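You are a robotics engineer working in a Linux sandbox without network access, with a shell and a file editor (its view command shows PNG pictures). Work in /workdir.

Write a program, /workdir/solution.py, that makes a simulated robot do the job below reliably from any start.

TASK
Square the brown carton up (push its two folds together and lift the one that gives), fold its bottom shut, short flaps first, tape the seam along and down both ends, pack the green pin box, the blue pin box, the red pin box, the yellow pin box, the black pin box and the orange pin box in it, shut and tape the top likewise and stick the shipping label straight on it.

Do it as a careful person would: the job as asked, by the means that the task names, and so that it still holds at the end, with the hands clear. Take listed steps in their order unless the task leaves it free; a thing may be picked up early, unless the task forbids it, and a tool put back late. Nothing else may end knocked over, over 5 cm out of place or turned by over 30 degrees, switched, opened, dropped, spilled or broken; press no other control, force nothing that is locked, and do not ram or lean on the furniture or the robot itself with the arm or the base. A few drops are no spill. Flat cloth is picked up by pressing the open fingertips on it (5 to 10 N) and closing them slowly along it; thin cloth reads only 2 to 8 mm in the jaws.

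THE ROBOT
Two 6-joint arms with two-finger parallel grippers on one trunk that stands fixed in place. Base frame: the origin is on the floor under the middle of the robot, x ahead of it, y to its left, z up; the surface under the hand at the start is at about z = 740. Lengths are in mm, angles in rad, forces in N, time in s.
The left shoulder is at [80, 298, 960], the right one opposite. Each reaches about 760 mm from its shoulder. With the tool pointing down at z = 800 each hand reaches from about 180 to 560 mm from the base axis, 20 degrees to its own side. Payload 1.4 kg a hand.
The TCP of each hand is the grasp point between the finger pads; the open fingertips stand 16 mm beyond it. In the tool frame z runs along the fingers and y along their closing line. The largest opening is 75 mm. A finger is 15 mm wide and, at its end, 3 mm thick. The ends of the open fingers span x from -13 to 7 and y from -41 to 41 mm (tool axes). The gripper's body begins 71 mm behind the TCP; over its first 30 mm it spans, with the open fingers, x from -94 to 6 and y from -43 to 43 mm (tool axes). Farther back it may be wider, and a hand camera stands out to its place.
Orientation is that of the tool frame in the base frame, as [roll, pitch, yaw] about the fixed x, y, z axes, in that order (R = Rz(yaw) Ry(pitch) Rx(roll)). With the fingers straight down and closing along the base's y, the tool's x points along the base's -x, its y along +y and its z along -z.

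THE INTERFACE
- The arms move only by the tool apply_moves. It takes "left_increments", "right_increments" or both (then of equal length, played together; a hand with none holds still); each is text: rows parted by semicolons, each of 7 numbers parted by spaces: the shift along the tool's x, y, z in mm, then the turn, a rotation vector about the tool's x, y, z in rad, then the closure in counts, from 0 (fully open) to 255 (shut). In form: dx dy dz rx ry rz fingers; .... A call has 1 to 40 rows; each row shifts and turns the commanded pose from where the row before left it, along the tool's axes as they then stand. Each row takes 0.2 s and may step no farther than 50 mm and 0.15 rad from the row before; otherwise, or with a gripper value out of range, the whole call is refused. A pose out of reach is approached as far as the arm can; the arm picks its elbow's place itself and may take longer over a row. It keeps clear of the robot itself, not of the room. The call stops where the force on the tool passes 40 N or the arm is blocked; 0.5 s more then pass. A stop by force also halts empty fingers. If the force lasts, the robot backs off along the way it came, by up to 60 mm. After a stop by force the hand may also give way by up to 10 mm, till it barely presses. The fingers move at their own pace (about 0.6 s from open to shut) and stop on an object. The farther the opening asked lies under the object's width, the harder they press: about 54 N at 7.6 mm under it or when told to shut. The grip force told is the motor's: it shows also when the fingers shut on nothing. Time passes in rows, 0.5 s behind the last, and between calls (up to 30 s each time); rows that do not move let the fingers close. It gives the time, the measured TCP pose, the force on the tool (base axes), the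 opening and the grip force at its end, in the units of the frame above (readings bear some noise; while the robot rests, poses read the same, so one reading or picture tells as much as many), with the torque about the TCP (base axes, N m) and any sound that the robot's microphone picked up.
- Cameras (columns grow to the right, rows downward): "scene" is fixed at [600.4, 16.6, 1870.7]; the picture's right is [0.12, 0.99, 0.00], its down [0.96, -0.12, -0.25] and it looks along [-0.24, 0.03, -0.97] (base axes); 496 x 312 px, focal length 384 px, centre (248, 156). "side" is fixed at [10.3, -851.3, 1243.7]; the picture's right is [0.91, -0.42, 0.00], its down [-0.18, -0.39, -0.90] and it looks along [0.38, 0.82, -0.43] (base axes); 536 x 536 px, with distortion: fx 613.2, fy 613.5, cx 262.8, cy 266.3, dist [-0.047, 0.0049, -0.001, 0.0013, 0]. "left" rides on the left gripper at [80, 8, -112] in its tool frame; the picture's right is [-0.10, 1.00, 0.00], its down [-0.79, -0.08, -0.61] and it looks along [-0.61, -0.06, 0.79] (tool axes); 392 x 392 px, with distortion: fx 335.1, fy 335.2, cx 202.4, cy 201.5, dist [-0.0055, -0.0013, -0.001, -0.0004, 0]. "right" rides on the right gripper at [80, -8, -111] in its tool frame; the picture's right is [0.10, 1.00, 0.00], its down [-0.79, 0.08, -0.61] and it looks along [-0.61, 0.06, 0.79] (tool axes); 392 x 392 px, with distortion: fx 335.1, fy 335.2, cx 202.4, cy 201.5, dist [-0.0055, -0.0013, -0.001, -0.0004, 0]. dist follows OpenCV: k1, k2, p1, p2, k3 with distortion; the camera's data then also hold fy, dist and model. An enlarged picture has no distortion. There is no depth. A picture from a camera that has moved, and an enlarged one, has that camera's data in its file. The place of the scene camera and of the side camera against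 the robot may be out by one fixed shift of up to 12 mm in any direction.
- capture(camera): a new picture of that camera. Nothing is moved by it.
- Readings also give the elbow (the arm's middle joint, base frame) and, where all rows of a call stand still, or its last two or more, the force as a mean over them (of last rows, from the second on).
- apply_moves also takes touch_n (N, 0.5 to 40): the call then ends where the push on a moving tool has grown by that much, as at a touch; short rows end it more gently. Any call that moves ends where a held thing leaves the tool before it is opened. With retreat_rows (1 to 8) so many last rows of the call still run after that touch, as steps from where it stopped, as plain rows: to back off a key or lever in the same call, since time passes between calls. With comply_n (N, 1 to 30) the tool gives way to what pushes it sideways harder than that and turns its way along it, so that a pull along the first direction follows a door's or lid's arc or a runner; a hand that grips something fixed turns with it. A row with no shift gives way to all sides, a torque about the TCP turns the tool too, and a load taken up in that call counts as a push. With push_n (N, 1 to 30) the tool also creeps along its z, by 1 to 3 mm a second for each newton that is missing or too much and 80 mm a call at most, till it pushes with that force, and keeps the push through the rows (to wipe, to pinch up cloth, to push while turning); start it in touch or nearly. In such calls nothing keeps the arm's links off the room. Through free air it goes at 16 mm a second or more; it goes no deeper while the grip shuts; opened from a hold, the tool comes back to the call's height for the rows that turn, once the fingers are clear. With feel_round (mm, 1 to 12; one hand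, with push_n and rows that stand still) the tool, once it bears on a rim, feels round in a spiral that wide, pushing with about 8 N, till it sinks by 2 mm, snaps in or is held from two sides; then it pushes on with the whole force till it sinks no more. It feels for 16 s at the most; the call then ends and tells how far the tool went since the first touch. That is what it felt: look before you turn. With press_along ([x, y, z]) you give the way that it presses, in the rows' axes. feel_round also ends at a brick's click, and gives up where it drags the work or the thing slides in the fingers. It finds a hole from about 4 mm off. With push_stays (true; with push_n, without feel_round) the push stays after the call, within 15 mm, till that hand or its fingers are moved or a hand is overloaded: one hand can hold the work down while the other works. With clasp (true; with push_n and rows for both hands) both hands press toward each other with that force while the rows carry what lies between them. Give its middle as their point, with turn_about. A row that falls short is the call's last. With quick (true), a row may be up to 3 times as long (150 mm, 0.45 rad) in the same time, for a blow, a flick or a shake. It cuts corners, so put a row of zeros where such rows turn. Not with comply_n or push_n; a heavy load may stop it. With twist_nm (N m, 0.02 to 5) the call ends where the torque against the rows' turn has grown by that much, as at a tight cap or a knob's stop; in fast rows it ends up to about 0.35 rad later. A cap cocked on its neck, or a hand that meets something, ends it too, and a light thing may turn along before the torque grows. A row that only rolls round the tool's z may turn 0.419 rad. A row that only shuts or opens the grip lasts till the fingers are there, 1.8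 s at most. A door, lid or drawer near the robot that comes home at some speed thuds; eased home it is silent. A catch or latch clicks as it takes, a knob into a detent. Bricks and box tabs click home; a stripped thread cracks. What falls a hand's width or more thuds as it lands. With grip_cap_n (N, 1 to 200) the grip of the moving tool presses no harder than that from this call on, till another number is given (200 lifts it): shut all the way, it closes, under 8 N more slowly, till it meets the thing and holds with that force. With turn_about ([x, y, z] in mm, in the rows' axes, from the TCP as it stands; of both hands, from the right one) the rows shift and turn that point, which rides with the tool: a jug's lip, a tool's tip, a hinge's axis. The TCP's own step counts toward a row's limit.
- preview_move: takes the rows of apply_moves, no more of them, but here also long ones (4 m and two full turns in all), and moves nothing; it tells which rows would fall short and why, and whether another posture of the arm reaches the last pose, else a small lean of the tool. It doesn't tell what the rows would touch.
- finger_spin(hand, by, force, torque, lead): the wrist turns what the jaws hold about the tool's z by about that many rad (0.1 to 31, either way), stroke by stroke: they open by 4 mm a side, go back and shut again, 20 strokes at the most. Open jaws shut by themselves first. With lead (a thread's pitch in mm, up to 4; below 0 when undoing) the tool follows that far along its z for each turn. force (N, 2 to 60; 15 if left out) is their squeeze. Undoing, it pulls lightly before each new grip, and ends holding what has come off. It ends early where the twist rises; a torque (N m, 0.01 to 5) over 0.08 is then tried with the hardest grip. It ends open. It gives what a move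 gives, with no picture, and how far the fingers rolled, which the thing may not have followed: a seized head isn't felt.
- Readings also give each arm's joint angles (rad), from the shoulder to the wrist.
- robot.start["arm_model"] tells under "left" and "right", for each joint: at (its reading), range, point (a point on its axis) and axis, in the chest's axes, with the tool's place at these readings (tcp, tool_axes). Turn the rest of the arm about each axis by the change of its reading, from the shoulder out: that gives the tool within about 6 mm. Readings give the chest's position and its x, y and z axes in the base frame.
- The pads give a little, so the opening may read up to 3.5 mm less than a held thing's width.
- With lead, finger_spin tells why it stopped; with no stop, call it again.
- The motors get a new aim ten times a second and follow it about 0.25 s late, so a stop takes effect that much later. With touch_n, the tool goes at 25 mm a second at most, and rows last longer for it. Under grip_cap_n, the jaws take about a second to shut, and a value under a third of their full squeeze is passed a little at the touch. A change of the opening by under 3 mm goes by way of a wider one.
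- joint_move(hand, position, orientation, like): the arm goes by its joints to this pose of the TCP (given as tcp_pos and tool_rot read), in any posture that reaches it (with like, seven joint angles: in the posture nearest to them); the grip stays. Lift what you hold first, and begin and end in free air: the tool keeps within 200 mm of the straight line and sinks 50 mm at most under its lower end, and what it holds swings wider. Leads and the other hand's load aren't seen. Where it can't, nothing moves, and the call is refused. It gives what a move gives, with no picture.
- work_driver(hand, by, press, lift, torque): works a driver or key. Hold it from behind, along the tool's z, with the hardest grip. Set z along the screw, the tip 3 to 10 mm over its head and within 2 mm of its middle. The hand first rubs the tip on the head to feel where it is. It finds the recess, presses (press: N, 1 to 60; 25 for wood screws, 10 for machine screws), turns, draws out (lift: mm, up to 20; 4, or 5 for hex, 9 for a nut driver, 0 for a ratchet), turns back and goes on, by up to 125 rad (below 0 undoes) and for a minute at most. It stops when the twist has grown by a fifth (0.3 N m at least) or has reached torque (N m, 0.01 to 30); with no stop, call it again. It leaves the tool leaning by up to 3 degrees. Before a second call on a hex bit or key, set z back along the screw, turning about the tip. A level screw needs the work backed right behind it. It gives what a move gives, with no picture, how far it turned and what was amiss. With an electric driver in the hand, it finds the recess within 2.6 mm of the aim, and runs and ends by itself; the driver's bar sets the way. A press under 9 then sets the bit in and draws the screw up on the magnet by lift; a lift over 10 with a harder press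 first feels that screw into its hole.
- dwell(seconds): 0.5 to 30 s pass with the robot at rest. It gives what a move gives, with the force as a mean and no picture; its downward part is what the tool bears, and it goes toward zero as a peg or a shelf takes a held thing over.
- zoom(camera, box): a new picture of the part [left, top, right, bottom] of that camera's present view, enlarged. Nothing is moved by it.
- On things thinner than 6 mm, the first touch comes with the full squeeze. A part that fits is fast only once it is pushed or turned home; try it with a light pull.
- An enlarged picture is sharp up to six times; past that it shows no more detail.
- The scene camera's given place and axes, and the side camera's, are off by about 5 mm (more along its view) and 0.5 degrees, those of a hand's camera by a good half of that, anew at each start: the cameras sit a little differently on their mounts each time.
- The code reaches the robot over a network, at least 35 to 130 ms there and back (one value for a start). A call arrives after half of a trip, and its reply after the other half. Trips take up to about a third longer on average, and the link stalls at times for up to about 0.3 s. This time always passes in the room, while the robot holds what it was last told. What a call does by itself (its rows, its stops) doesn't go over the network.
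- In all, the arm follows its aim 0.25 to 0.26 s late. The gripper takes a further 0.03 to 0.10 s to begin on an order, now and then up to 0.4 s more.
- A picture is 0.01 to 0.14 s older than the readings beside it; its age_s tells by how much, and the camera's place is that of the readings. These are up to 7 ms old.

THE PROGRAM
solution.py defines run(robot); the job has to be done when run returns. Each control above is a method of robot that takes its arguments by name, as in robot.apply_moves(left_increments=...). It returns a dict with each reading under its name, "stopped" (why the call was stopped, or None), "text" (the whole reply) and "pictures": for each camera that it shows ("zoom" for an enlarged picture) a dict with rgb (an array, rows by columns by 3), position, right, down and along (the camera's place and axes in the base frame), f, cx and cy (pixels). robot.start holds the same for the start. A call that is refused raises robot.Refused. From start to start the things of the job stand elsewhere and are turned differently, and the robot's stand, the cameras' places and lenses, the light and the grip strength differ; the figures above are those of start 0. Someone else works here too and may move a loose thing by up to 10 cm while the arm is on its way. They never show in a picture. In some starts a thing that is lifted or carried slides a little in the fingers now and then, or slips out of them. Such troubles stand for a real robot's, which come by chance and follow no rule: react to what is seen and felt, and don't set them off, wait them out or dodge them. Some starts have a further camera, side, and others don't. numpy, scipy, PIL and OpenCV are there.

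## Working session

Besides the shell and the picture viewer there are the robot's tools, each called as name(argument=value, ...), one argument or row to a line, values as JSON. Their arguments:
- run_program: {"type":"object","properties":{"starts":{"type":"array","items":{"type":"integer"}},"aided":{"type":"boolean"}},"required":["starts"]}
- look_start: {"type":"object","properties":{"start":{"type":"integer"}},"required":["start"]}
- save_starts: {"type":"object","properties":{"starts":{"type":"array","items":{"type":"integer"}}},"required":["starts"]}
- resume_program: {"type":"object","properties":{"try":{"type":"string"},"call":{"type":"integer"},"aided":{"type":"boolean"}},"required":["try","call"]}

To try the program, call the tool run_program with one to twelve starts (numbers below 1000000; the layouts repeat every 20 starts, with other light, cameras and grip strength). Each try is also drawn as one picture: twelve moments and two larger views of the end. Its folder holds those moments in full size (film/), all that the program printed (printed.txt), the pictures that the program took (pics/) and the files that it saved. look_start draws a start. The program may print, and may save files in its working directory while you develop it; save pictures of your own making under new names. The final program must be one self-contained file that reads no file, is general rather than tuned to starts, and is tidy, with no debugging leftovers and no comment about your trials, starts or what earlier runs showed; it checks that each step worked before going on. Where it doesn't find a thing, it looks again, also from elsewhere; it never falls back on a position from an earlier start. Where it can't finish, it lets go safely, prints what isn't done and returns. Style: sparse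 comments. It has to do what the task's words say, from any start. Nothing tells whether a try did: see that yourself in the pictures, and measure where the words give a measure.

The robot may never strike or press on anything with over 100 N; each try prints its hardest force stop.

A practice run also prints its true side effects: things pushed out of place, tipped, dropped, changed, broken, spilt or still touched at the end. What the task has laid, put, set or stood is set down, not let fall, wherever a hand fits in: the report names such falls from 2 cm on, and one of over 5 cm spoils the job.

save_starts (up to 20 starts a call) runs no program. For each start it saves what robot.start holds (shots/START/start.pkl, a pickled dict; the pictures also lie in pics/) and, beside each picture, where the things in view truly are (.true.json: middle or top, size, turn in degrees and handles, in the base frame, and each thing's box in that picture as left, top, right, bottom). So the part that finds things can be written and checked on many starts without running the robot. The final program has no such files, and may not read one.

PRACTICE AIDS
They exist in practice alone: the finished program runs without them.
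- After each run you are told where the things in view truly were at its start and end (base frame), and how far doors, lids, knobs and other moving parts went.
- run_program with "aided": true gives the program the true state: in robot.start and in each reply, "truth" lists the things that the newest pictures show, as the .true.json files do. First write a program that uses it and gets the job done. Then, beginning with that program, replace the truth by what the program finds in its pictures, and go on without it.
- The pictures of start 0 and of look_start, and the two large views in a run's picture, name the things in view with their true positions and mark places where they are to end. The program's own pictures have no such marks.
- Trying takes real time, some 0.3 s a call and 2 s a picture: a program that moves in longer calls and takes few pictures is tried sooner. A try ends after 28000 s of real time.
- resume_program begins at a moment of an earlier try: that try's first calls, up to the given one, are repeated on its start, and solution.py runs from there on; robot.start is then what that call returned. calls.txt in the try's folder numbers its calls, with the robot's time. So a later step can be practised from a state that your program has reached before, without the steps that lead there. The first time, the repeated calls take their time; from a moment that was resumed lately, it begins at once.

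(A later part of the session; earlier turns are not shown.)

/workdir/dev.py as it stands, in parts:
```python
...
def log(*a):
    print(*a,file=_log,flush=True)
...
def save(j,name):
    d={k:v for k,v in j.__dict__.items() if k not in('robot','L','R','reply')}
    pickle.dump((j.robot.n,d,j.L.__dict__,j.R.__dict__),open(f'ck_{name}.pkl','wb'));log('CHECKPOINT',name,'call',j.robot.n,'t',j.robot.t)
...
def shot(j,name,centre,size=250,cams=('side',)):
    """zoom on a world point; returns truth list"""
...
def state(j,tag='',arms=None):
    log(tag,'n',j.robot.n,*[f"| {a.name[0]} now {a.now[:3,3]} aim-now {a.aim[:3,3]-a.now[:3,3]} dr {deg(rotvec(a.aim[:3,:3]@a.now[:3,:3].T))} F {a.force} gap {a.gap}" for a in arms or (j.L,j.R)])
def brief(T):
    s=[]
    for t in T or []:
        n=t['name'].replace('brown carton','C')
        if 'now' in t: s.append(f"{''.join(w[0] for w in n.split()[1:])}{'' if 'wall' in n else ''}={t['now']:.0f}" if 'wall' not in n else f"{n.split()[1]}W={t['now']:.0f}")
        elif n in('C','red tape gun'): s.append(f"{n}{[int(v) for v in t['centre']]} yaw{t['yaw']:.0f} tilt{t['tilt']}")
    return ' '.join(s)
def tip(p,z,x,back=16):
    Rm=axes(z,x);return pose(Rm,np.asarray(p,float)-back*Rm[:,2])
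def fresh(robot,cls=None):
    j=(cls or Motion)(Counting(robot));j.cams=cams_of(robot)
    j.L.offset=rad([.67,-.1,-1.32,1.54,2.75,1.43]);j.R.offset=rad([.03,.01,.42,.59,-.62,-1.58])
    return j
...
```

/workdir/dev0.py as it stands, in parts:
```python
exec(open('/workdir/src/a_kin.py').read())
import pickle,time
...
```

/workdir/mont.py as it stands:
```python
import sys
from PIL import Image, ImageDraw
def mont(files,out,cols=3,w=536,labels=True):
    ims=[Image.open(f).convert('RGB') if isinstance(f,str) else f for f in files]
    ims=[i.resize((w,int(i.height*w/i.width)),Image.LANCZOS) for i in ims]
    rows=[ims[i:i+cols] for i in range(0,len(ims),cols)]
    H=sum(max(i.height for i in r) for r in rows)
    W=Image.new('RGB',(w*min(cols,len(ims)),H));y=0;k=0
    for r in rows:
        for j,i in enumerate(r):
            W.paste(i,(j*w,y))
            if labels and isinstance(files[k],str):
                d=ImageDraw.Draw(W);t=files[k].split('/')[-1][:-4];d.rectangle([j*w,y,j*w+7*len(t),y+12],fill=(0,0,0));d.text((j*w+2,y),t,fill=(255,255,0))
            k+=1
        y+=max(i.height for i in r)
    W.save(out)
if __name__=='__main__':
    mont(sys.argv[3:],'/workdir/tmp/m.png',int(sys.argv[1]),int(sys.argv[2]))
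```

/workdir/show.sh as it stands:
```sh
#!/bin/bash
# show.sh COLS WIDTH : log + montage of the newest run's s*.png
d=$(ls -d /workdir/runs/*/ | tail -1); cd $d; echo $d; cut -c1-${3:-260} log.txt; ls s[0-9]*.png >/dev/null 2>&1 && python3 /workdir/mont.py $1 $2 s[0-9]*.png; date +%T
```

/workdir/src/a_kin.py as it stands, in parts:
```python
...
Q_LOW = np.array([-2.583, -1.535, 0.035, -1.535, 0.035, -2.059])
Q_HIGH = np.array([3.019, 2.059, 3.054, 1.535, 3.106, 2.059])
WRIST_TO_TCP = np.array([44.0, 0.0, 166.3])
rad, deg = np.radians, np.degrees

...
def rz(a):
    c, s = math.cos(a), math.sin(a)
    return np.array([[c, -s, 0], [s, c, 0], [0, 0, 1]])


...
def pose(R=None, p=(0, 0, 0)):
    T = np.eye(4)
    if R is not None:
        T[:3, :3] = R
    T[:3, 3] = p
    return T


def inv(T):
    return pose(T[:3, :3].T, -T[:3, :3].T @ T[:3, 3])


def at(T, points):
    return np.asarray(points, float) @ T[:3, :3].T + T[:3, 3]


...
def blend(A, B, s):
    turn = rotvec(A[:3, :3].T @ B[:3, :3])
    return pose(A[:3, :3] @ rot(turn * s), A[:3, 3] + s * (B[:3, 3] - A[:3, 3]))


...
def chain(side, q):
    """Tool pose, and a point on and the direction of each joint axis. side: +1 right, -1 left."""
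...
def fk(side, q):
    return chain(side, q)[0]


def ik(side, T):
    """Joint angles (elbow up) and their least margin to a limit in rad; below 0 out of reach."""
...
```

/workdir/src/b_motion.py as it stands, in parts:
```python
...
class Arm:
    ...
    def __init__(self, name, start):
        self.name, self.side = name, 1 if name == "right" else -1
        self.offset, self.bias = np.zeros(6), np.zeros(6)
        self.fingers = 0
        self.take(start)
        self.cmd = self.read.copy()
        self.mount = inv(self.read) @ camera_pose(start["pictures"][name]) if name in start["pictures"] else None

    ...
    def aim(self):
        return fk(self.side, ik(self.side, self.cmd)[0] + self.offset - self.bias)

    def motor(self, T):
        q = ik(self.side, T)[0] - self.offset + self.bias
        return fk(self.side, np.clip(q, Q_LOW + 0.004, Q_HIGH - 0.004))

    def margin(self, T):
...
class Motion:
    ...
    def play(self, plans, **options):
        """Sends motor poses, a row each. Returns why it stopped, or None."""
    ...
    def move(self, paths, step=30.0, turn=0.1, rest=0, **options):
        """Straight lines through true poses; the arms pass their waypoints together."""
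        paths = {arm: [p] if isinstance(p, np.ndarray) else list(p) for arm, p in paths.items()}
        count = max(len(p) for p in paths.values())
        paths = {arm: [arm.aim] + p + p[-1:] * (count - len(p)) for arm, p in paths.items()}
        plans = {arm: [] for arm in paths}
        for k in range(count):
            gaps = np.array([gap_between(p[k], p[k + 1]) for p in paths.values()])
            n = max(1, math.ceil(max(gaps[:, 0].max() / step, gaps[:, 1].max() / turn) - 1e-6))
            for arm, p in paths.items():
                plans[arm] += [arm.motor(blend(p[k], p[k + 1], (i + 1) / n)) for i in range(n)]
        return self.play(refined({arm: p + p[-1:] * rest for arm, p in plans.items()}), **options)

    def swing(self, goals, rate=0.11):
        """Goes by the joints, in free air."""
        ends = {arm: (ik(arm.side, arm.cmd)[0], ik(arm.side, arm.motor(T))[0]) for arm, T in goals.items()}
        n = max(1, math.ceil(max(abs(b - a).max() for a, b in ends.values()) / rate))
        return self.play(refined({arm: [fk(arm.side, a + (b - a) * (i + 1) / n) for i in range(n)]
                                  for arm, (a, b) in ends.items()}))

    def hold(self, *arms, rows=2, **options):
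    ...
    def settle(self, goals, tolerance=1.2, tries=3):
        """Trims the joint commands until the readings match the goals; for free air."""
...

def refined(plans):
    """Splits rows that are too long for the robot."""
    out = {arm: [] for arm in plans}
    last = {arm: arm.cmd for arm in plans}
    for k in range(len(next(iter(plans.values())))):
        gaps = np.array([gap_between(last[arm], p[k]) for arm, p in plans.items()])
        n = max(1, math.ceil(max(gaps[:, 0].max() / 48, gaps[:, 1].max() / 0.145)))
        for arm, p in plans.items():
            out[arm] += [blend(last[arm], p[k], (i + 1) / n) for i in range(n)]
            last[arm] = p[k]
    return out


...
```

run_program(
  starts=[0],
  aided=true,
)

```text
start 0: the program ran to its end; ended at 30 s after 22 calls; force stops 0; side effects: pk carton front bottom is still touched; picture: runs/011_start0/film.png
truly, at the start (base frame, mm): brown carton middle [435.0, 86.0, 742.0], turned -84.0 degrees; pin box middle [315.0, 317.0, 755.0], turned -93.0 degrees; brown carton inside top [393.0, 82.0, 823.0], turned -84.0 degrees; pin box middle [355.0, 459.0, 755.0], turned -163.0 degrees; pin box middle [396.0, 262.0, 755.0], turned -49.0 degrees; pin box middle [507.0, 438.0, 755.0], turned -114.0 degrees; pin box middle [525.0, 305.0, 755.0], turned -119.0 degrees; pin box middle [601.0, 437.0, 755.0], turned -71.0 degrees; shipping label middle [326.0, -472.0, 815.0], turned -85.0 degrees; brown carton front bottom flap middle [347.0, 78.0, 742.0], turned to 0.0 degrees (shut 90.0, open 0.0); brown carton left bottom flap middle [347.0, 108.0, 748.0], turned to 0.0 degrees (shut 90.0, open 0.0); brown carton back bottom flap middle [362.0, -81.0, 751.0], turned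 to 0.0 degrees (shut 90.0, open 0.0); brown carton right bottom flap middle [369.0, -111.0, 745.0], turned to -0.0 degrees (shut 90.0, open 0.0); brown carton left wall middle [432.0, 116.0, 748.0], turned to 2.0 degrees (shut 90.0, open 0.0); brown carton back wall middle [451.0, -73.0, 751.0], turned to 178.0 degrees (shut 90.0, open 0.0); brown carton right wall middle [454.0, -103.0, 745.0], turned to 2.0 degrees (shut 90.0, open 0.0)
truly, at the end (base frame, mm): brown carton middle [440.0, 89.0, 742.0], turned -83.0 degrees; pin box middle [315.0, 317.0, 755.0], turned -93.0 degrees; brown carton inside top [398.0, 84.0, 823.0], turned -83.0 degrees; pin box middle [355.0, 459.0, 755.0], turned -163.0 degrees; pin box middle [396.0, 262.0, 755.0], turned -49.0 degrees; pin box middle [507.0, 438.0, 755.0], turned -114.0 degrees; pin box middle [525.0, 305.0, 755.0], turned -119.0 degrees; pin box middle [601.0, 437.0, 755.0], turned -71.0 degrees; shipping label middle [326.0, -472.0, 815.0], turned -85.0 degrees; brown carton front bottom flap middle [351.0, 79.0, 742.0], turned to -0.0 degrees (shut 90.0, open 0.0); brown carton left bottom flap middle [352.0, 110.0, 750.0], turned to 0.0 degrees (shut 90.0, open 0.0); red tape gun middle [457.0, -279.0, 769.0], turned -5.0 degrees; brown carton right wall middle [461.0, -100.0, 746.0], turned to 2.9 degrees (shut 90.0, open 0.0); brown carton left wall middle [436.0, 119.0, 750.0], turned to 2.9 degrees (shut 90.0, open 0.0); brown carton back bottom flap middle [369.0, -80.0, 753.0], turned to 0.2 degrees (shut 90.0, open 0.0); brown carton right bottom flap middle [377.0, -109.0, 746.0], turned to -0.0 degrees (shut 90.0, open 0.0)
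truly, parts that move: brown carton front bottom flap turns from 90 (shut) to 0 (open) degrees: 0 at the start, -0.1 to 0 on the way, -0 at the end; brown carton left bottom flap turns from 90 (shut) to 0 (open) degrees: 0 at the start, 0 to 0 on the way, 0 at the end; brown carton back bottom flap turns from 90 (shut) to 0 (open) degrees: 0 at the start, 0 to 0.2 on the way, 0.2 at the end; brown carton right bottom flap turns from 90 (shut) to 0 (open) degrees: -0 at the start, -0 to -0 on the way, -0 at the end; brown carton left wall turns from 90 (shut) to 0 (open) degrees: 2 at the start, 2 to 18.6 on the way, 2.9 at the end; brown carton back wall turns from 90 (shut) to 0 (open) degrees: 178 at the start, 161.4 to 178 on the way, 161.4 at the end; brown carton right wall turns from 90 (shut) to 0 (open) degrees: 2 at the start, 2 to 18.6 on the way, 2.9 at the end; brown carton back top flap turns from 90 (shut) to 0 (open) degrees: 0 at the start, 0 to 0 on the way, 0 at the end
```

```bash
cd /workdir; ./show.sh 3 400
```

```text
/workdir/runs/011_start0/
[-135.5  -11.5    5. ]
-135 [-134.1  -12.4    5.4]
-133 [-131.9  -12.7    5.5]
-131 [-130.2  -12.9    5.4]
-129 [-127.5  -12.8    7.1]
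in C[438, 86, 742] yaw-85 tilt0 fbf=-0 lbf=0 rightW=2 red tape gun[457, -279, 769] yaw-5 tilt0 backW=178 rbf=-0 leftW=2
in n 14 | l now [303.9  59.  760.7] aim-now [ -2.9   2.9 -20.2] dr [-1.   2.6  0.4] F [-6.6  0.1 14.2] gap 0.3 | r now [ 460.8 -188.3  755.2] aim-now [ 1.  11.1  1.2] dr [ 1.4 -0.2  0.3] F [-1.3 -0.9  0.5] gap 0.0
CHECKPOINT in call 14 t 21.8
a10 C[438, 86, 742] yaw-85 tilt0 fbf=-0 lbf=0 rightW=5 red tape gun[457, -279, 769] yaw-5 tilt0 backW=175 rbf=-0 leftW=5
a10 n 16 | l now [303.9  59.  760.7] aim-now [ -2.9   2.9 -20.2] dr [-1.   2.6  0.4] F [-5.4  0.  14.2] gap 0.3 | r now [ 459.9 -184.4  764.2] aim-now [ 1.6 11.8 15.1] dr [ 2.7 -0.3  0.5] F [ 1.9 -0.6 -2.1] gap 0.0
a20 C[438, 87, 748] yaw-84 tilt3 fbf=-0 lbf=0 rightW=10 red tape gun[457, -279, 769] yaw-5 tilt0 backW=170 rtf=-0 rbf=-0
a20 n 18 | l now [304.6  59.  761. ] aim-now [ -3.5   2.9 -20.5] dr [-1.   2.8  0.4] F [-5.2  1.  11.9] gap 0.3 | r now [ 460.5 -183.5  784.9] aim-now [ 0.8 15.8 17.8] dr [3.5 0.  1. ] F [ 1.5 -0.8 -1.6] gap 0.0
a30 C[439, 89, 748] yaw-84 tilt3 fbf=0 lbf=0 rightW=19 red tape gun[457, -279, 769] yaw-5 tilt0 backW=161 rbf=-0 leftW=19
a30 n 20 | l now [305.7  59.5 760.6] aim-now [ -4.7   2.4 -20.1] dr [-1.2  3.3  0.3] F [-3.9  1.3 11.4] gap 0.3 | r now [ 463.2 -176.7  806.6] aim-now [-2.4 18.2 17.1] dr [3.9 0.5 1.4] F [ 0.1 -4.  -0.9] gap 0.0
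CHECKPOINT a30 call 20 t 27.1
rel C[440, 89, 742] yaw-83 tilt0 fbf=-0 lbf=0 red tape gun[457, -279, 769] yaw-5 tilt0 rightW=3 leftW=3 bbf=0 rbf=-0
rel n 22 | l now [306.1  59.2 760.8] aim-now [ -5.1   2.7 -20.3] dr [-1.2  3.4  0.3] F [-3.8  1.1 11.7] gap 0.3 | r now [ 462.6 -210.   819.8] aim-now [3.5 1.7 3.8] dr [-0.1 -0.4  0.2] F [-2.1  0.6  0.2] gap 0.0
16:08:36
```

View /workdir/tmp/m.png

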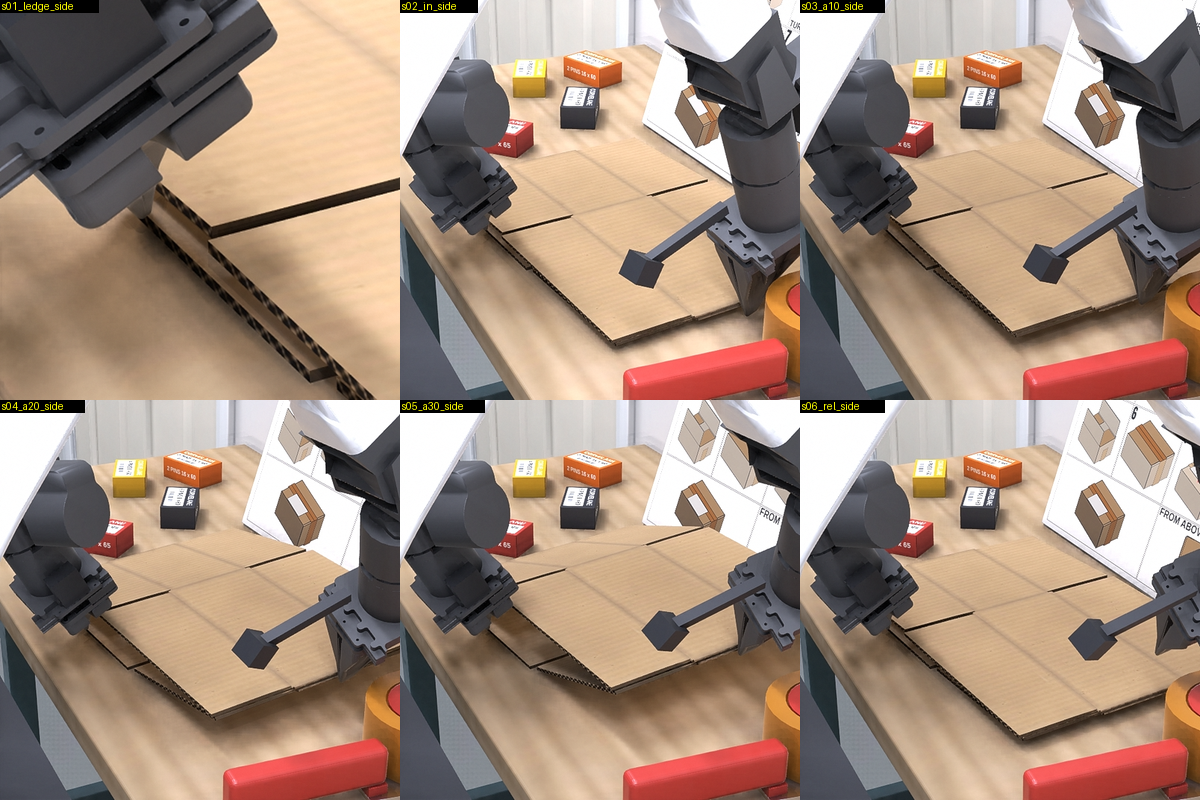

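```bash
cd /workdir
python3 - <<'E'
s=open('/workdir/src/b_motion.py').read()
s=s.replace('''        self.fingers = 0
''','''        self.fingers = 0
        self.loads = {}
''')
s=s.replace('''        return fk(self.side, ik(self.side, self.cmd)[0] + self.offset - self.bias)

    def motor(self, T):
        q = ik(self.side, T)[0] - self.offset + self.bias
        return fk(self.side, np.clip(q, Q_LOW + 0.004, Q_HIGH - 0.004))
''','''        return self.last if self.last is not None else self.now

    def give(self, q):
        """How far the joints yield to the loads: each a force that the hand exerts, and its point in the tool."""
        if not self.loads:
            return np.zeros(6)
        T, points, ways = chain(self.side, q)
        return sum((np.cross(at(T, p) - points, f) * ways).sum(1) for f, p in self.loads.values()) / STIFFNESS

    def motor(self, T):
        q = ik(self.side, T)[0]
        q = q - self.offset + self.bias + self.give(q)
        return fk(self.side, np.clip(q, Q_LOW + 0.004, Q_HIGH - 0.004))
''')
s=s.replace('''        self.cmd = self.read.copy()
''','''        self.cmd, self.last = self.read.copy(), None
''')
s=s.replace('''        return self.play(refined({arm: p + p[-1:] * rest for arm, p in plans.items()}), **options)
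''','''        stopped = self.play(refined({arm: p + p[-1:] * rest for arm, p in plans.items()}), **options)
        for arm, p in paths.items():
            arm.last = None if stopped else p[-1]
        return stopped
''')
s=s.replace('''        return self.play(refined({arm: [fk(arm.side, a + (b - a) * (i + 1) / n) for i in range(n)]
                                  for arm, (a, b) in ends.items()}))
''','''        stopped = self.play(refined({arm: [fk(arm.side, a + (b - a) * (i + 1) / n) for i in range(n)]
                                     for arm, (a, b) in ends.items()}))
        for arm, T in goals.items():
            arm.last = None if stopped else T
        return stopped
''')
s=s.replace('''            for arm, p in paths.items():
                plans[arm] += [arm.motor(blend(p[k], p[k + 1], (i + 1) / n)) for i in range(n)]
''','''            for arm, p in paths.items():
                plans[arm] += [arm.motor(blend(p[k], p[k + 1], (i + 1) / n)) for i in range(n)]
        for arm, p in paths.items():
            plans[arm] = eased(arm, arm.motor(p[0]), plans[arm])
''')
s=s.replace('''def refined(plans):''','''def eased(arm, first, poses, rows=5):
    """Spreads a change of trim or load over the first rows."""
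    jump = ik(arm.side, arm.cmd)[0] - ik(arm.side, first)[0]
    rows = min(rows, len(poses))
    return [fk(arm.side, ik(arm.side, T)[0] + jump * (1 - (i + 1) / rows)) if i + 1 < rows else T
            for i, T in enumerate(poses)]


def refined(plans):''')
open('/workdir/src/b_motion.py','w').write(s)
s=open('/workdir/src/a_kin.py').read()
s=s.replace("rad, deg =","STIFFNESS = np.array([80.0, 80.0, 80.0, 10.2, 10.2, 10.2]) * 1000\nrad, deg =")
open('/workdir/src/a_kin.py','w').write(s)
E
cat > solution.py <<'E'
exec(open('/workdir/dev.py').read())
def run(robot):
    j=fresh(robot);L,R=j.L,j.R
    F=pose(rz(rad(6)),[435,86,740]);u,v=F[:3,0],F[:3,1]
    def lt(y,z,a=25): return tip(at(F,[20,y,z]),-v*np.tan(rad(a))-Z+.1*u,-u)
    def rt(y,z,a=-3): return tip(at(F,[15,y,z]),v*np.tan(rad(a))-Z+.3*u,-u)
    def loc(a): return at(inv(F)@a.now,[0,0,16])
    def look(n): log(n,brief(shot(j,n,at(F,[0,-70,40]),200)));state(j,n)
    L.fingers=R.fingers=255
    j.swing({L:lt(120,120),R:rt(-283,120)})
    G={L:lt(120,20),R:rt(-283,20)};j.move(G);j.settle(G)
    j.move({L:lt(120,-8),R:rt(-283,-8)},step=6);zl=loc(L)[2];zr=loc(R)[2];log(loc(L),loc(R))
    j.move({L:lt(120,zl-3),R:rt(-283,zr+3)});save(j,'down')
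    f=10
    L.loads['p']=(-v*f,[0,0,14]);R.loads['p']=(v*f,[0,0,10])
    j.move({L:lt(112,zl-3),R:rt(-272,zr+3)},step=2,rest=3);look('push')
    for h in [12,24,36,50]:
        j.move({R:rt(-272+h*h/320,zr+3+h)},step=3,rest=3);look(f'h{h}')
        if loc(R)[1]>-240: break
E
```

```text
(no output)
```

run_program(
  starts=[0],
  aided=true,
)

```text
start 0: the program ran to its end; ended at 20 s after 17 calls; force stops 0; side effects: pk carton is still touched; pk carton back is still touched; pk carton left is still touched; picture: runs/012_start0/film.png
truly, at the start (base frame, mm): brown carton middle [435.0, 86.0, 742.0], turned -84.0 degrees; pin box middle [315.0, 317.0, 755.0], turned -93.0 degrees; brown carton inside top [393.0, 82.0, 823.0], turned -84.0 degrees; pin box middle [355.0, 459.0, 755.0], turned -163.0 degrees; pin box middle [396.0, 262.0, 755.0], turned -49.0 degrees; pin box middle [507.0, 438.0, 755.0], turned -114.0 degrees; pin box middle [525.0, 305.0, 755.0], turned -119.0 degrees; pin box middle [601.0, 437.0, 755.0], turned -71.0 degrees; shipping label middle [326.0, -472.0, 815.0], turned -85.0 degrees; brown carton front bottom flap middle [347.0, 78.0, 742.0], turned to 0.0 degrees (shut 90.0, open 0.0); brown carton left bottom flap middle [347.0, 108.0, 748.0], turned to 0.0 degrees (shut 90.0, open 0.0); brown carton back bottom flap middle [362.0, -81.0, 751.0], turned to 0.0 degrees (shut 90.0, open 0.0); brown carton right bottom flap middle [369.0, -111.0, 745.0], turned to -0.0 degrees (shut 90.0, open 0.0); brown carton left wall middle [432.0, 116.0, 748.0], turned to 2.0 degrees (shut 90.0, open 0.0); brown carton back wall middle [451.0, -73.0, 751.0], turned to 178.0 degrees (shut 90.0, open 0.0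); brown carton right wall middle [454.0, -103.0, 745.0], turned to 2.0 degrees (shut 90.0, open 0.0)
truly, at the end (base frame, mm): brown carton middle [434.0, 80.0, 752.0], turned -85.0 degrees; pin box middle [315.0, 317.0, 755.0], turned -93.0 degrees; brown carton inside top [391.0, 85.0, 834.0], turned -85.0 degrees; pin box middle [355.0, 459.0, 755.0], turned -163.0 degrees; pin box middle [396.0, 262.0, 755.0], turned -49.0 degrees; pin box middle [507.0, 438.0, 755.0], turned -114.0 degrees; pin box middle [525.0, 305.0, 755.0], turned -119.0 degrees; pin box middle [601.0, 437.0, 755.0], turned -71.0 degrees; shipping label middle [326.0, -472.0, 815.0], turned -85.0 degrees; brown carton right wall middle [449.0, -108.0, 774.0], turned to 2.0 degrees (shut 90.0, open 0.0); brown carton left wall middle [431.0, 111.0, 756.0], turned to 2.0 degrees (shut 90.0, open 0.0); red tape gun middle [457.0, -279.0, 769.0], turned -5.0 degrees; brown carton right top flap middle [533.0, -101.0, 774.0], turned to -0.0 degrees (shut 90.0, open 0.0); brown carton left top flap middle [516.0, 118.0, 756.0], turned to 0.0 degrees (shut 90.0, open 0.0); brown carton back wall middle [446.0, -77.0, 777.0], turned to 178.0 degrees (shut 90.0, open 0.0); brown carton right bottom flap middle [364.0, -115.0, 774.0], turned to -0.0 degrees (shut 90.0, open 0.0)
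truly, parts that move: brown carton front bottom flap turns from 90 (shut) to 0 (open) degrees: 0 at the start, 0 to 0 on the way, 0 at the end; brown carton left bottom flap turns from 90 (shut) to 0 (open) degrees: 0 at the start, 0 to 0 on the way, 0 at the end; brown carton back bottom flap turns from 90 (shut) to 0 (open) degrees: 0 at the start, 0 to 0 on the way, 0 at the end; brown carton right bottom flap turns from 90 (shut) to 0 (open) degrees: -0 at the start, -0 to -0 on the way, -0 at the end; brown carton left wall turns from 90 (shut) to 0 (open) degrees: 2 at the start, 2 to 2 on the way, 2 at the end; brown carton back wall turns from 90 (shut) to 0 (open) degrees: 178 at the start, 178 to 178 on the way, 178 at the end; brown carton right wall turns from 90 (shut) to 0 (open) degrees: 2 at the start, 2 to 2 on the way, 2 at the end; brown carton left top flap turns from 90 (shut) to 0 (open) degrees: 0 at the start, 0 to 0 on the way, 0 at the end
```

```bash
cd /workdir; ./show.sh 3 330
```

```text
/workdir/runs/012_start0/
[ 22.  118.2   5.5] [  15.6 -284.    -0.8]
CHECKPOINT down call 7 t 8.0
push C[435, 79, 742] yaw-84 tilt0 rightW=2 red tape gun[457, -279, 769] yaw-5 tilt0 leftW=2 ltf=0 backW=178 rbf=-0 btf=0
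push n 9 | l now [442.8 197.3 763. ] aim-now [-1.8  8.7 -6.1] dr [3.2 0.3 0.3] F [-1.2  9.4  1.2] gap 0.3 | r now [ 474.4 -184.8  756.8] aim-now [-0.7  2.2  0.7] dr [-0.5  0.1 -0.8] F [  0.8 -10.2   2. ] gap 0.0
h12 C[435, 80, 742] yaw-85 tilt0 rightW=2 red tape gun[457, -279, 769] yaw-5 tilt0 leftW=2 ltf=0 backW=178 rbf=-0 btf=0
h12 n 11 | l now [442.8 197.6 762.8] aim-now [-1.8  8.4 -5.9] dr [3.1 0.3 0.3] F [-1.3  9.4  0.8] gap 0.3 | r now [ 471.9 -185.1  757. ] aim-now [ 1.7  2.9 12.6] dr [-0.4 -0.5 -0.9] F [ 1.8 -9.5 -1.1] gap 0.0
h24 C[433, 80, 744] yaw-86 tilt1 rightW=2 red tape gun[457, -279, 769] yaw-5 tilt0 leftW=2 ltf=0 backW=178 rbf=-0 btf=0
h24 n 13 | l now [442.9 197.9 762.7] aim-now [-1.8  8.1 -5.7] dr [2.9 0.3 0.3] F [-2.2  9.9  1.8] gap 0.3 | r now [ 467.5 -185.   766.5] aim-now [ 6.   4.2 15. ] dr [ 0.  -1.5 -1.1] F [ 1.1 -9.9 -0.7] gap 0.0
h36 C[433, 80, 748] yaw-86 tilt3 rightW=2 red tape gun[457, -279, 769] yaw-5 tilt0 leftW=2 rtf=-0 ltf=0 backW=178 rbf=-0
h36 n 15 | l now [442.9 197.9 762.7] aim-now [-1.8  8.1 -5.7] dr [2.9 0.3 0.3] F [-1.4  9.7  1.7] gap 0.3 | r now [ 467.5 -183.9  779.1] aim-now [ 5.7  5.3 14.5] dr [ 0.1 -1.5 -1. ] F [  0.8 -10.6  -0.8] gap 0.0
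h50 C[434, 80, 752] yaw-85 tilt6 rightW=2 leftW=2 red tape gun[457, -279, 769] yaw-5 tilt0 rtf=-0 ltf=0 backW=178 rbf=-0
h50 n 17 | l now [442.9 198.1 762.6] aim-now [-1.9  8.  -5.6] dr [2.9 0.3 0.2] F [-1.6 10.2  2.3] gap 0.3 | r now [ 468.3 -182.1  794.1] aim-now [ 4.6  7.2 13.4] dr [ 0.4 -1.4 -0.9] F [  0.9 -10.9  -0.3] gap 0.0
16:10:50
```

View /workdir/tmp/m.png

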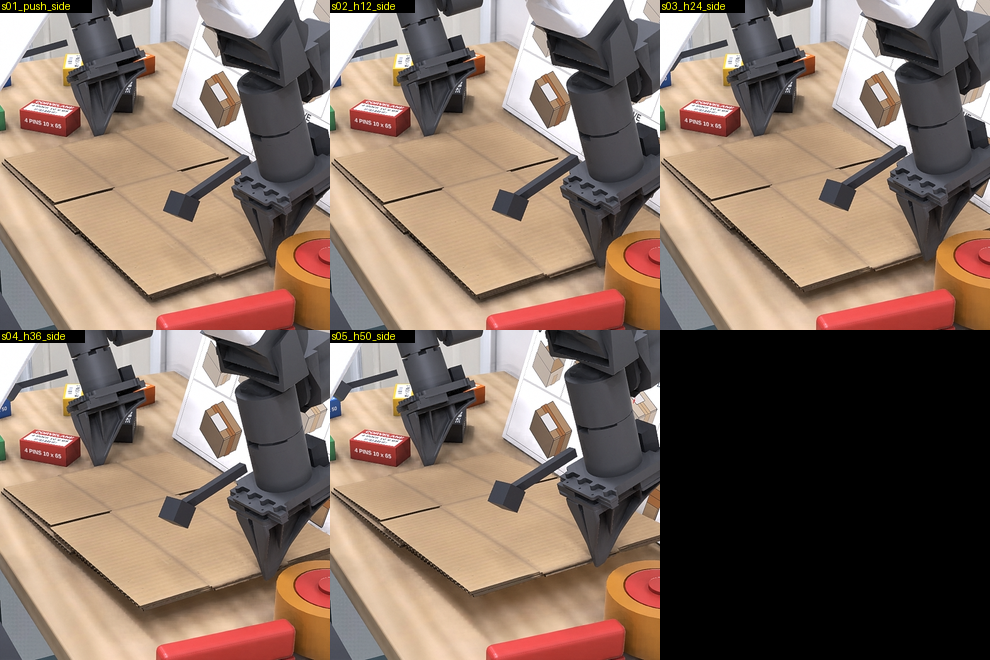

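```bash
cd /workdir && ls && cat src/a_kin.py
```

```text
dev.py
dev0.py
mont.py
pics
runs
shots
show.sh
solution.py
src
start0
t_ba.py
t_cam.py
t_fit.py
t_kin.py
tmp
"""Squares a flat carton, closes and tapes it round six pin boxes and labels it."""
import math

import cv2
import numpy as np
from scipy.optimize import least_squares
from scipy.spatial.transform import Rotation

TABLE = 740.0
X, Y, Z = np.eye(3)
DOWN = np.diag([-1.0, 1.0, -1.0])
Q_LOW = np.array([-2.583, -1.535, 0.035, -1.535, 0.035, -2.059])
Q_HIGH = np.array([3.019, 2.059, 3.054, 1.535, 3.106, 2.059])
WRIST_TO_TCP = np.array([44.0, 0.0, 166.3])
STIFFNESS = np.array([80.0, 80.0, 80.0, 10.2, 10.2, 10.2]) * 1000
rad, deg = np.radians, np.degrees


def vec(*a):
    return np.array(a, float)


def unit(v):
    return np.asarray(v, float) / np.linalg.norm(v)


def rot(v):
    return cv2.Rodrigues(np.asarray(v, float))[0]


def rotvec(R):
    return Rotation.from_matrix(R).as_rotvec()


def rx(a):
    c, s = math.cos(a), math.sin(a)
    return np.array([[1, 0, 0], [0, c, -s], [0, s, c]])


def ry(a):
    c, s = math.cos(a), math.sin(a)
    return np.array([[c, 0, s], [0, 1, 0], [-s, 0, c]])


def rz(a):
    c, s = math.cos(a), math.sin(a)
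    return np.array([[c, -s, 0], [s, c, 0], [0, 0, 1]])


def wrap(a, period=2 * math.pi):
    return (a + period / 2) % period - period / 2


def pose(R=None, p=(0, 0, 0)):
    T = np.eye(4)
    if R is not None:
        T[:3, :3] = R
    T[:3, 3] = p
    return T


def inv(T):
    return pose(T[:3, :3].T, -T[:3, :3].T @ T[:3, 3])


def at(T, points):
    return np.asarray(points, float) @ T[:3, :3].T + T[:3, 3]


def shifted(T, d):
    return pose(T[:3, :3], T[:3, 3] + d)


def blend(A, B, s):
    turn = rotvec(A[:3, :3].T @ B[:3, :3])
    return pose(A[:3, :3] @ rot(turn * s), A[:3, 3] + s * (B[:3, 3] - A[:3, 3]))


def gap_between(A, B):
    return np.linalg.norm(B[:3, 3] - A[:3, 3]), np.linalg.norm(rotvec(A[:3, :3].T @ B[:3, :3]))


def axes(z, x):
    """Rotation with the given z axis and its x axis as near to x as can be."""
    z = unit(z)
    x = unit(np.asarray(x, float) - z * np.dot(x, z))
    return np.column_stack([x, np.cross(z, x), z])


def yaw_of(T):
    return math.atan2(T[1, 0], T[0, 0])


def chain(side, q):
    """Tool pose, and a point on and the direction of each joint axis. side: +1 right, -1 left."""
    base = vec(60, -300 * side, 960)
    A = rz(side * q[0])
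    shoulder = base + 20 * A[:, 0]
    elbow = shoulder + A @ ry(q[1]) @ vec(0, 0, 264)
    pitch = elbow + A @ ry(q[1] + q[2] - math.pi / 2) @ vec(245, 0, 60)
    B = A @ ry(q[1] + q[2] + q[3] - math.pi)
    wrist = pitch - 74 * B[:, 2]
    R = B @ rx(-side * (q[4] - math.pi / 2)) @ rz(-side * q[5]) @ DOWN
    points = np.array([base, shoulder, elbow, pitch, wrist, wrist])
    ways = np.array([side * Z, A[:, 1], A[:, 1], A[:, 1], -side * B[:, 0], side * R[:, 2]])
    return pose(R, wrist + R @ WRIST_TO_TCP), points, ways


def fk(side, q):
    return chain(side, q)[0]


def ik(side, T):
    """Joint angles (elbow up) and their least margin to a limit in rad; below 0 out of reach."""
    R = T[:3, :3]
    w = T[:3, 3] - R @ WRIST_TO_TCP - vec(60, -300 * side, 960)
    az = math.atan2(w[1], w[0])
    M = rz(-az) @ R @ DOWN
    phi = math.atan2(M[0, 2], M[2, 2])
    lean = -math.asin(max(-1.0, min(1.0, M[1, 2])))
    roll = math.atan2(M[1, 0], M[1, 1])
    r = math.hypot(w[0], w[1]) - 20 + 74 * math.sin(phi)
    h = w[2] + 74 * math.cos(phi)
    upper, fore = 264.0, math.hypot(245, 60)
    c = (r * r + h * h - upper ** 2 - fore ** 2) / (2 * upper * fore)
    bend = math.acos(max(-1.0, min(1.0, c)))
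    q2 = math.atan2(r, h) - math.atan2(fore * math.sin(bend), upper + fore * math.cos(bend))
    q3 = bend + math.atan2(60, 245)
    q = vec(side * az, q2, q3, wrap(phi + math.pi - q2 - q3), math.pi / 2 - side * lean, -side * roll)
    margin = min((q - Q_LOW).min(), (Q_HIGH - q).min(), bend - 0.25 if c < 1 else -0.25 - (c - 1))
    return q, margin
```

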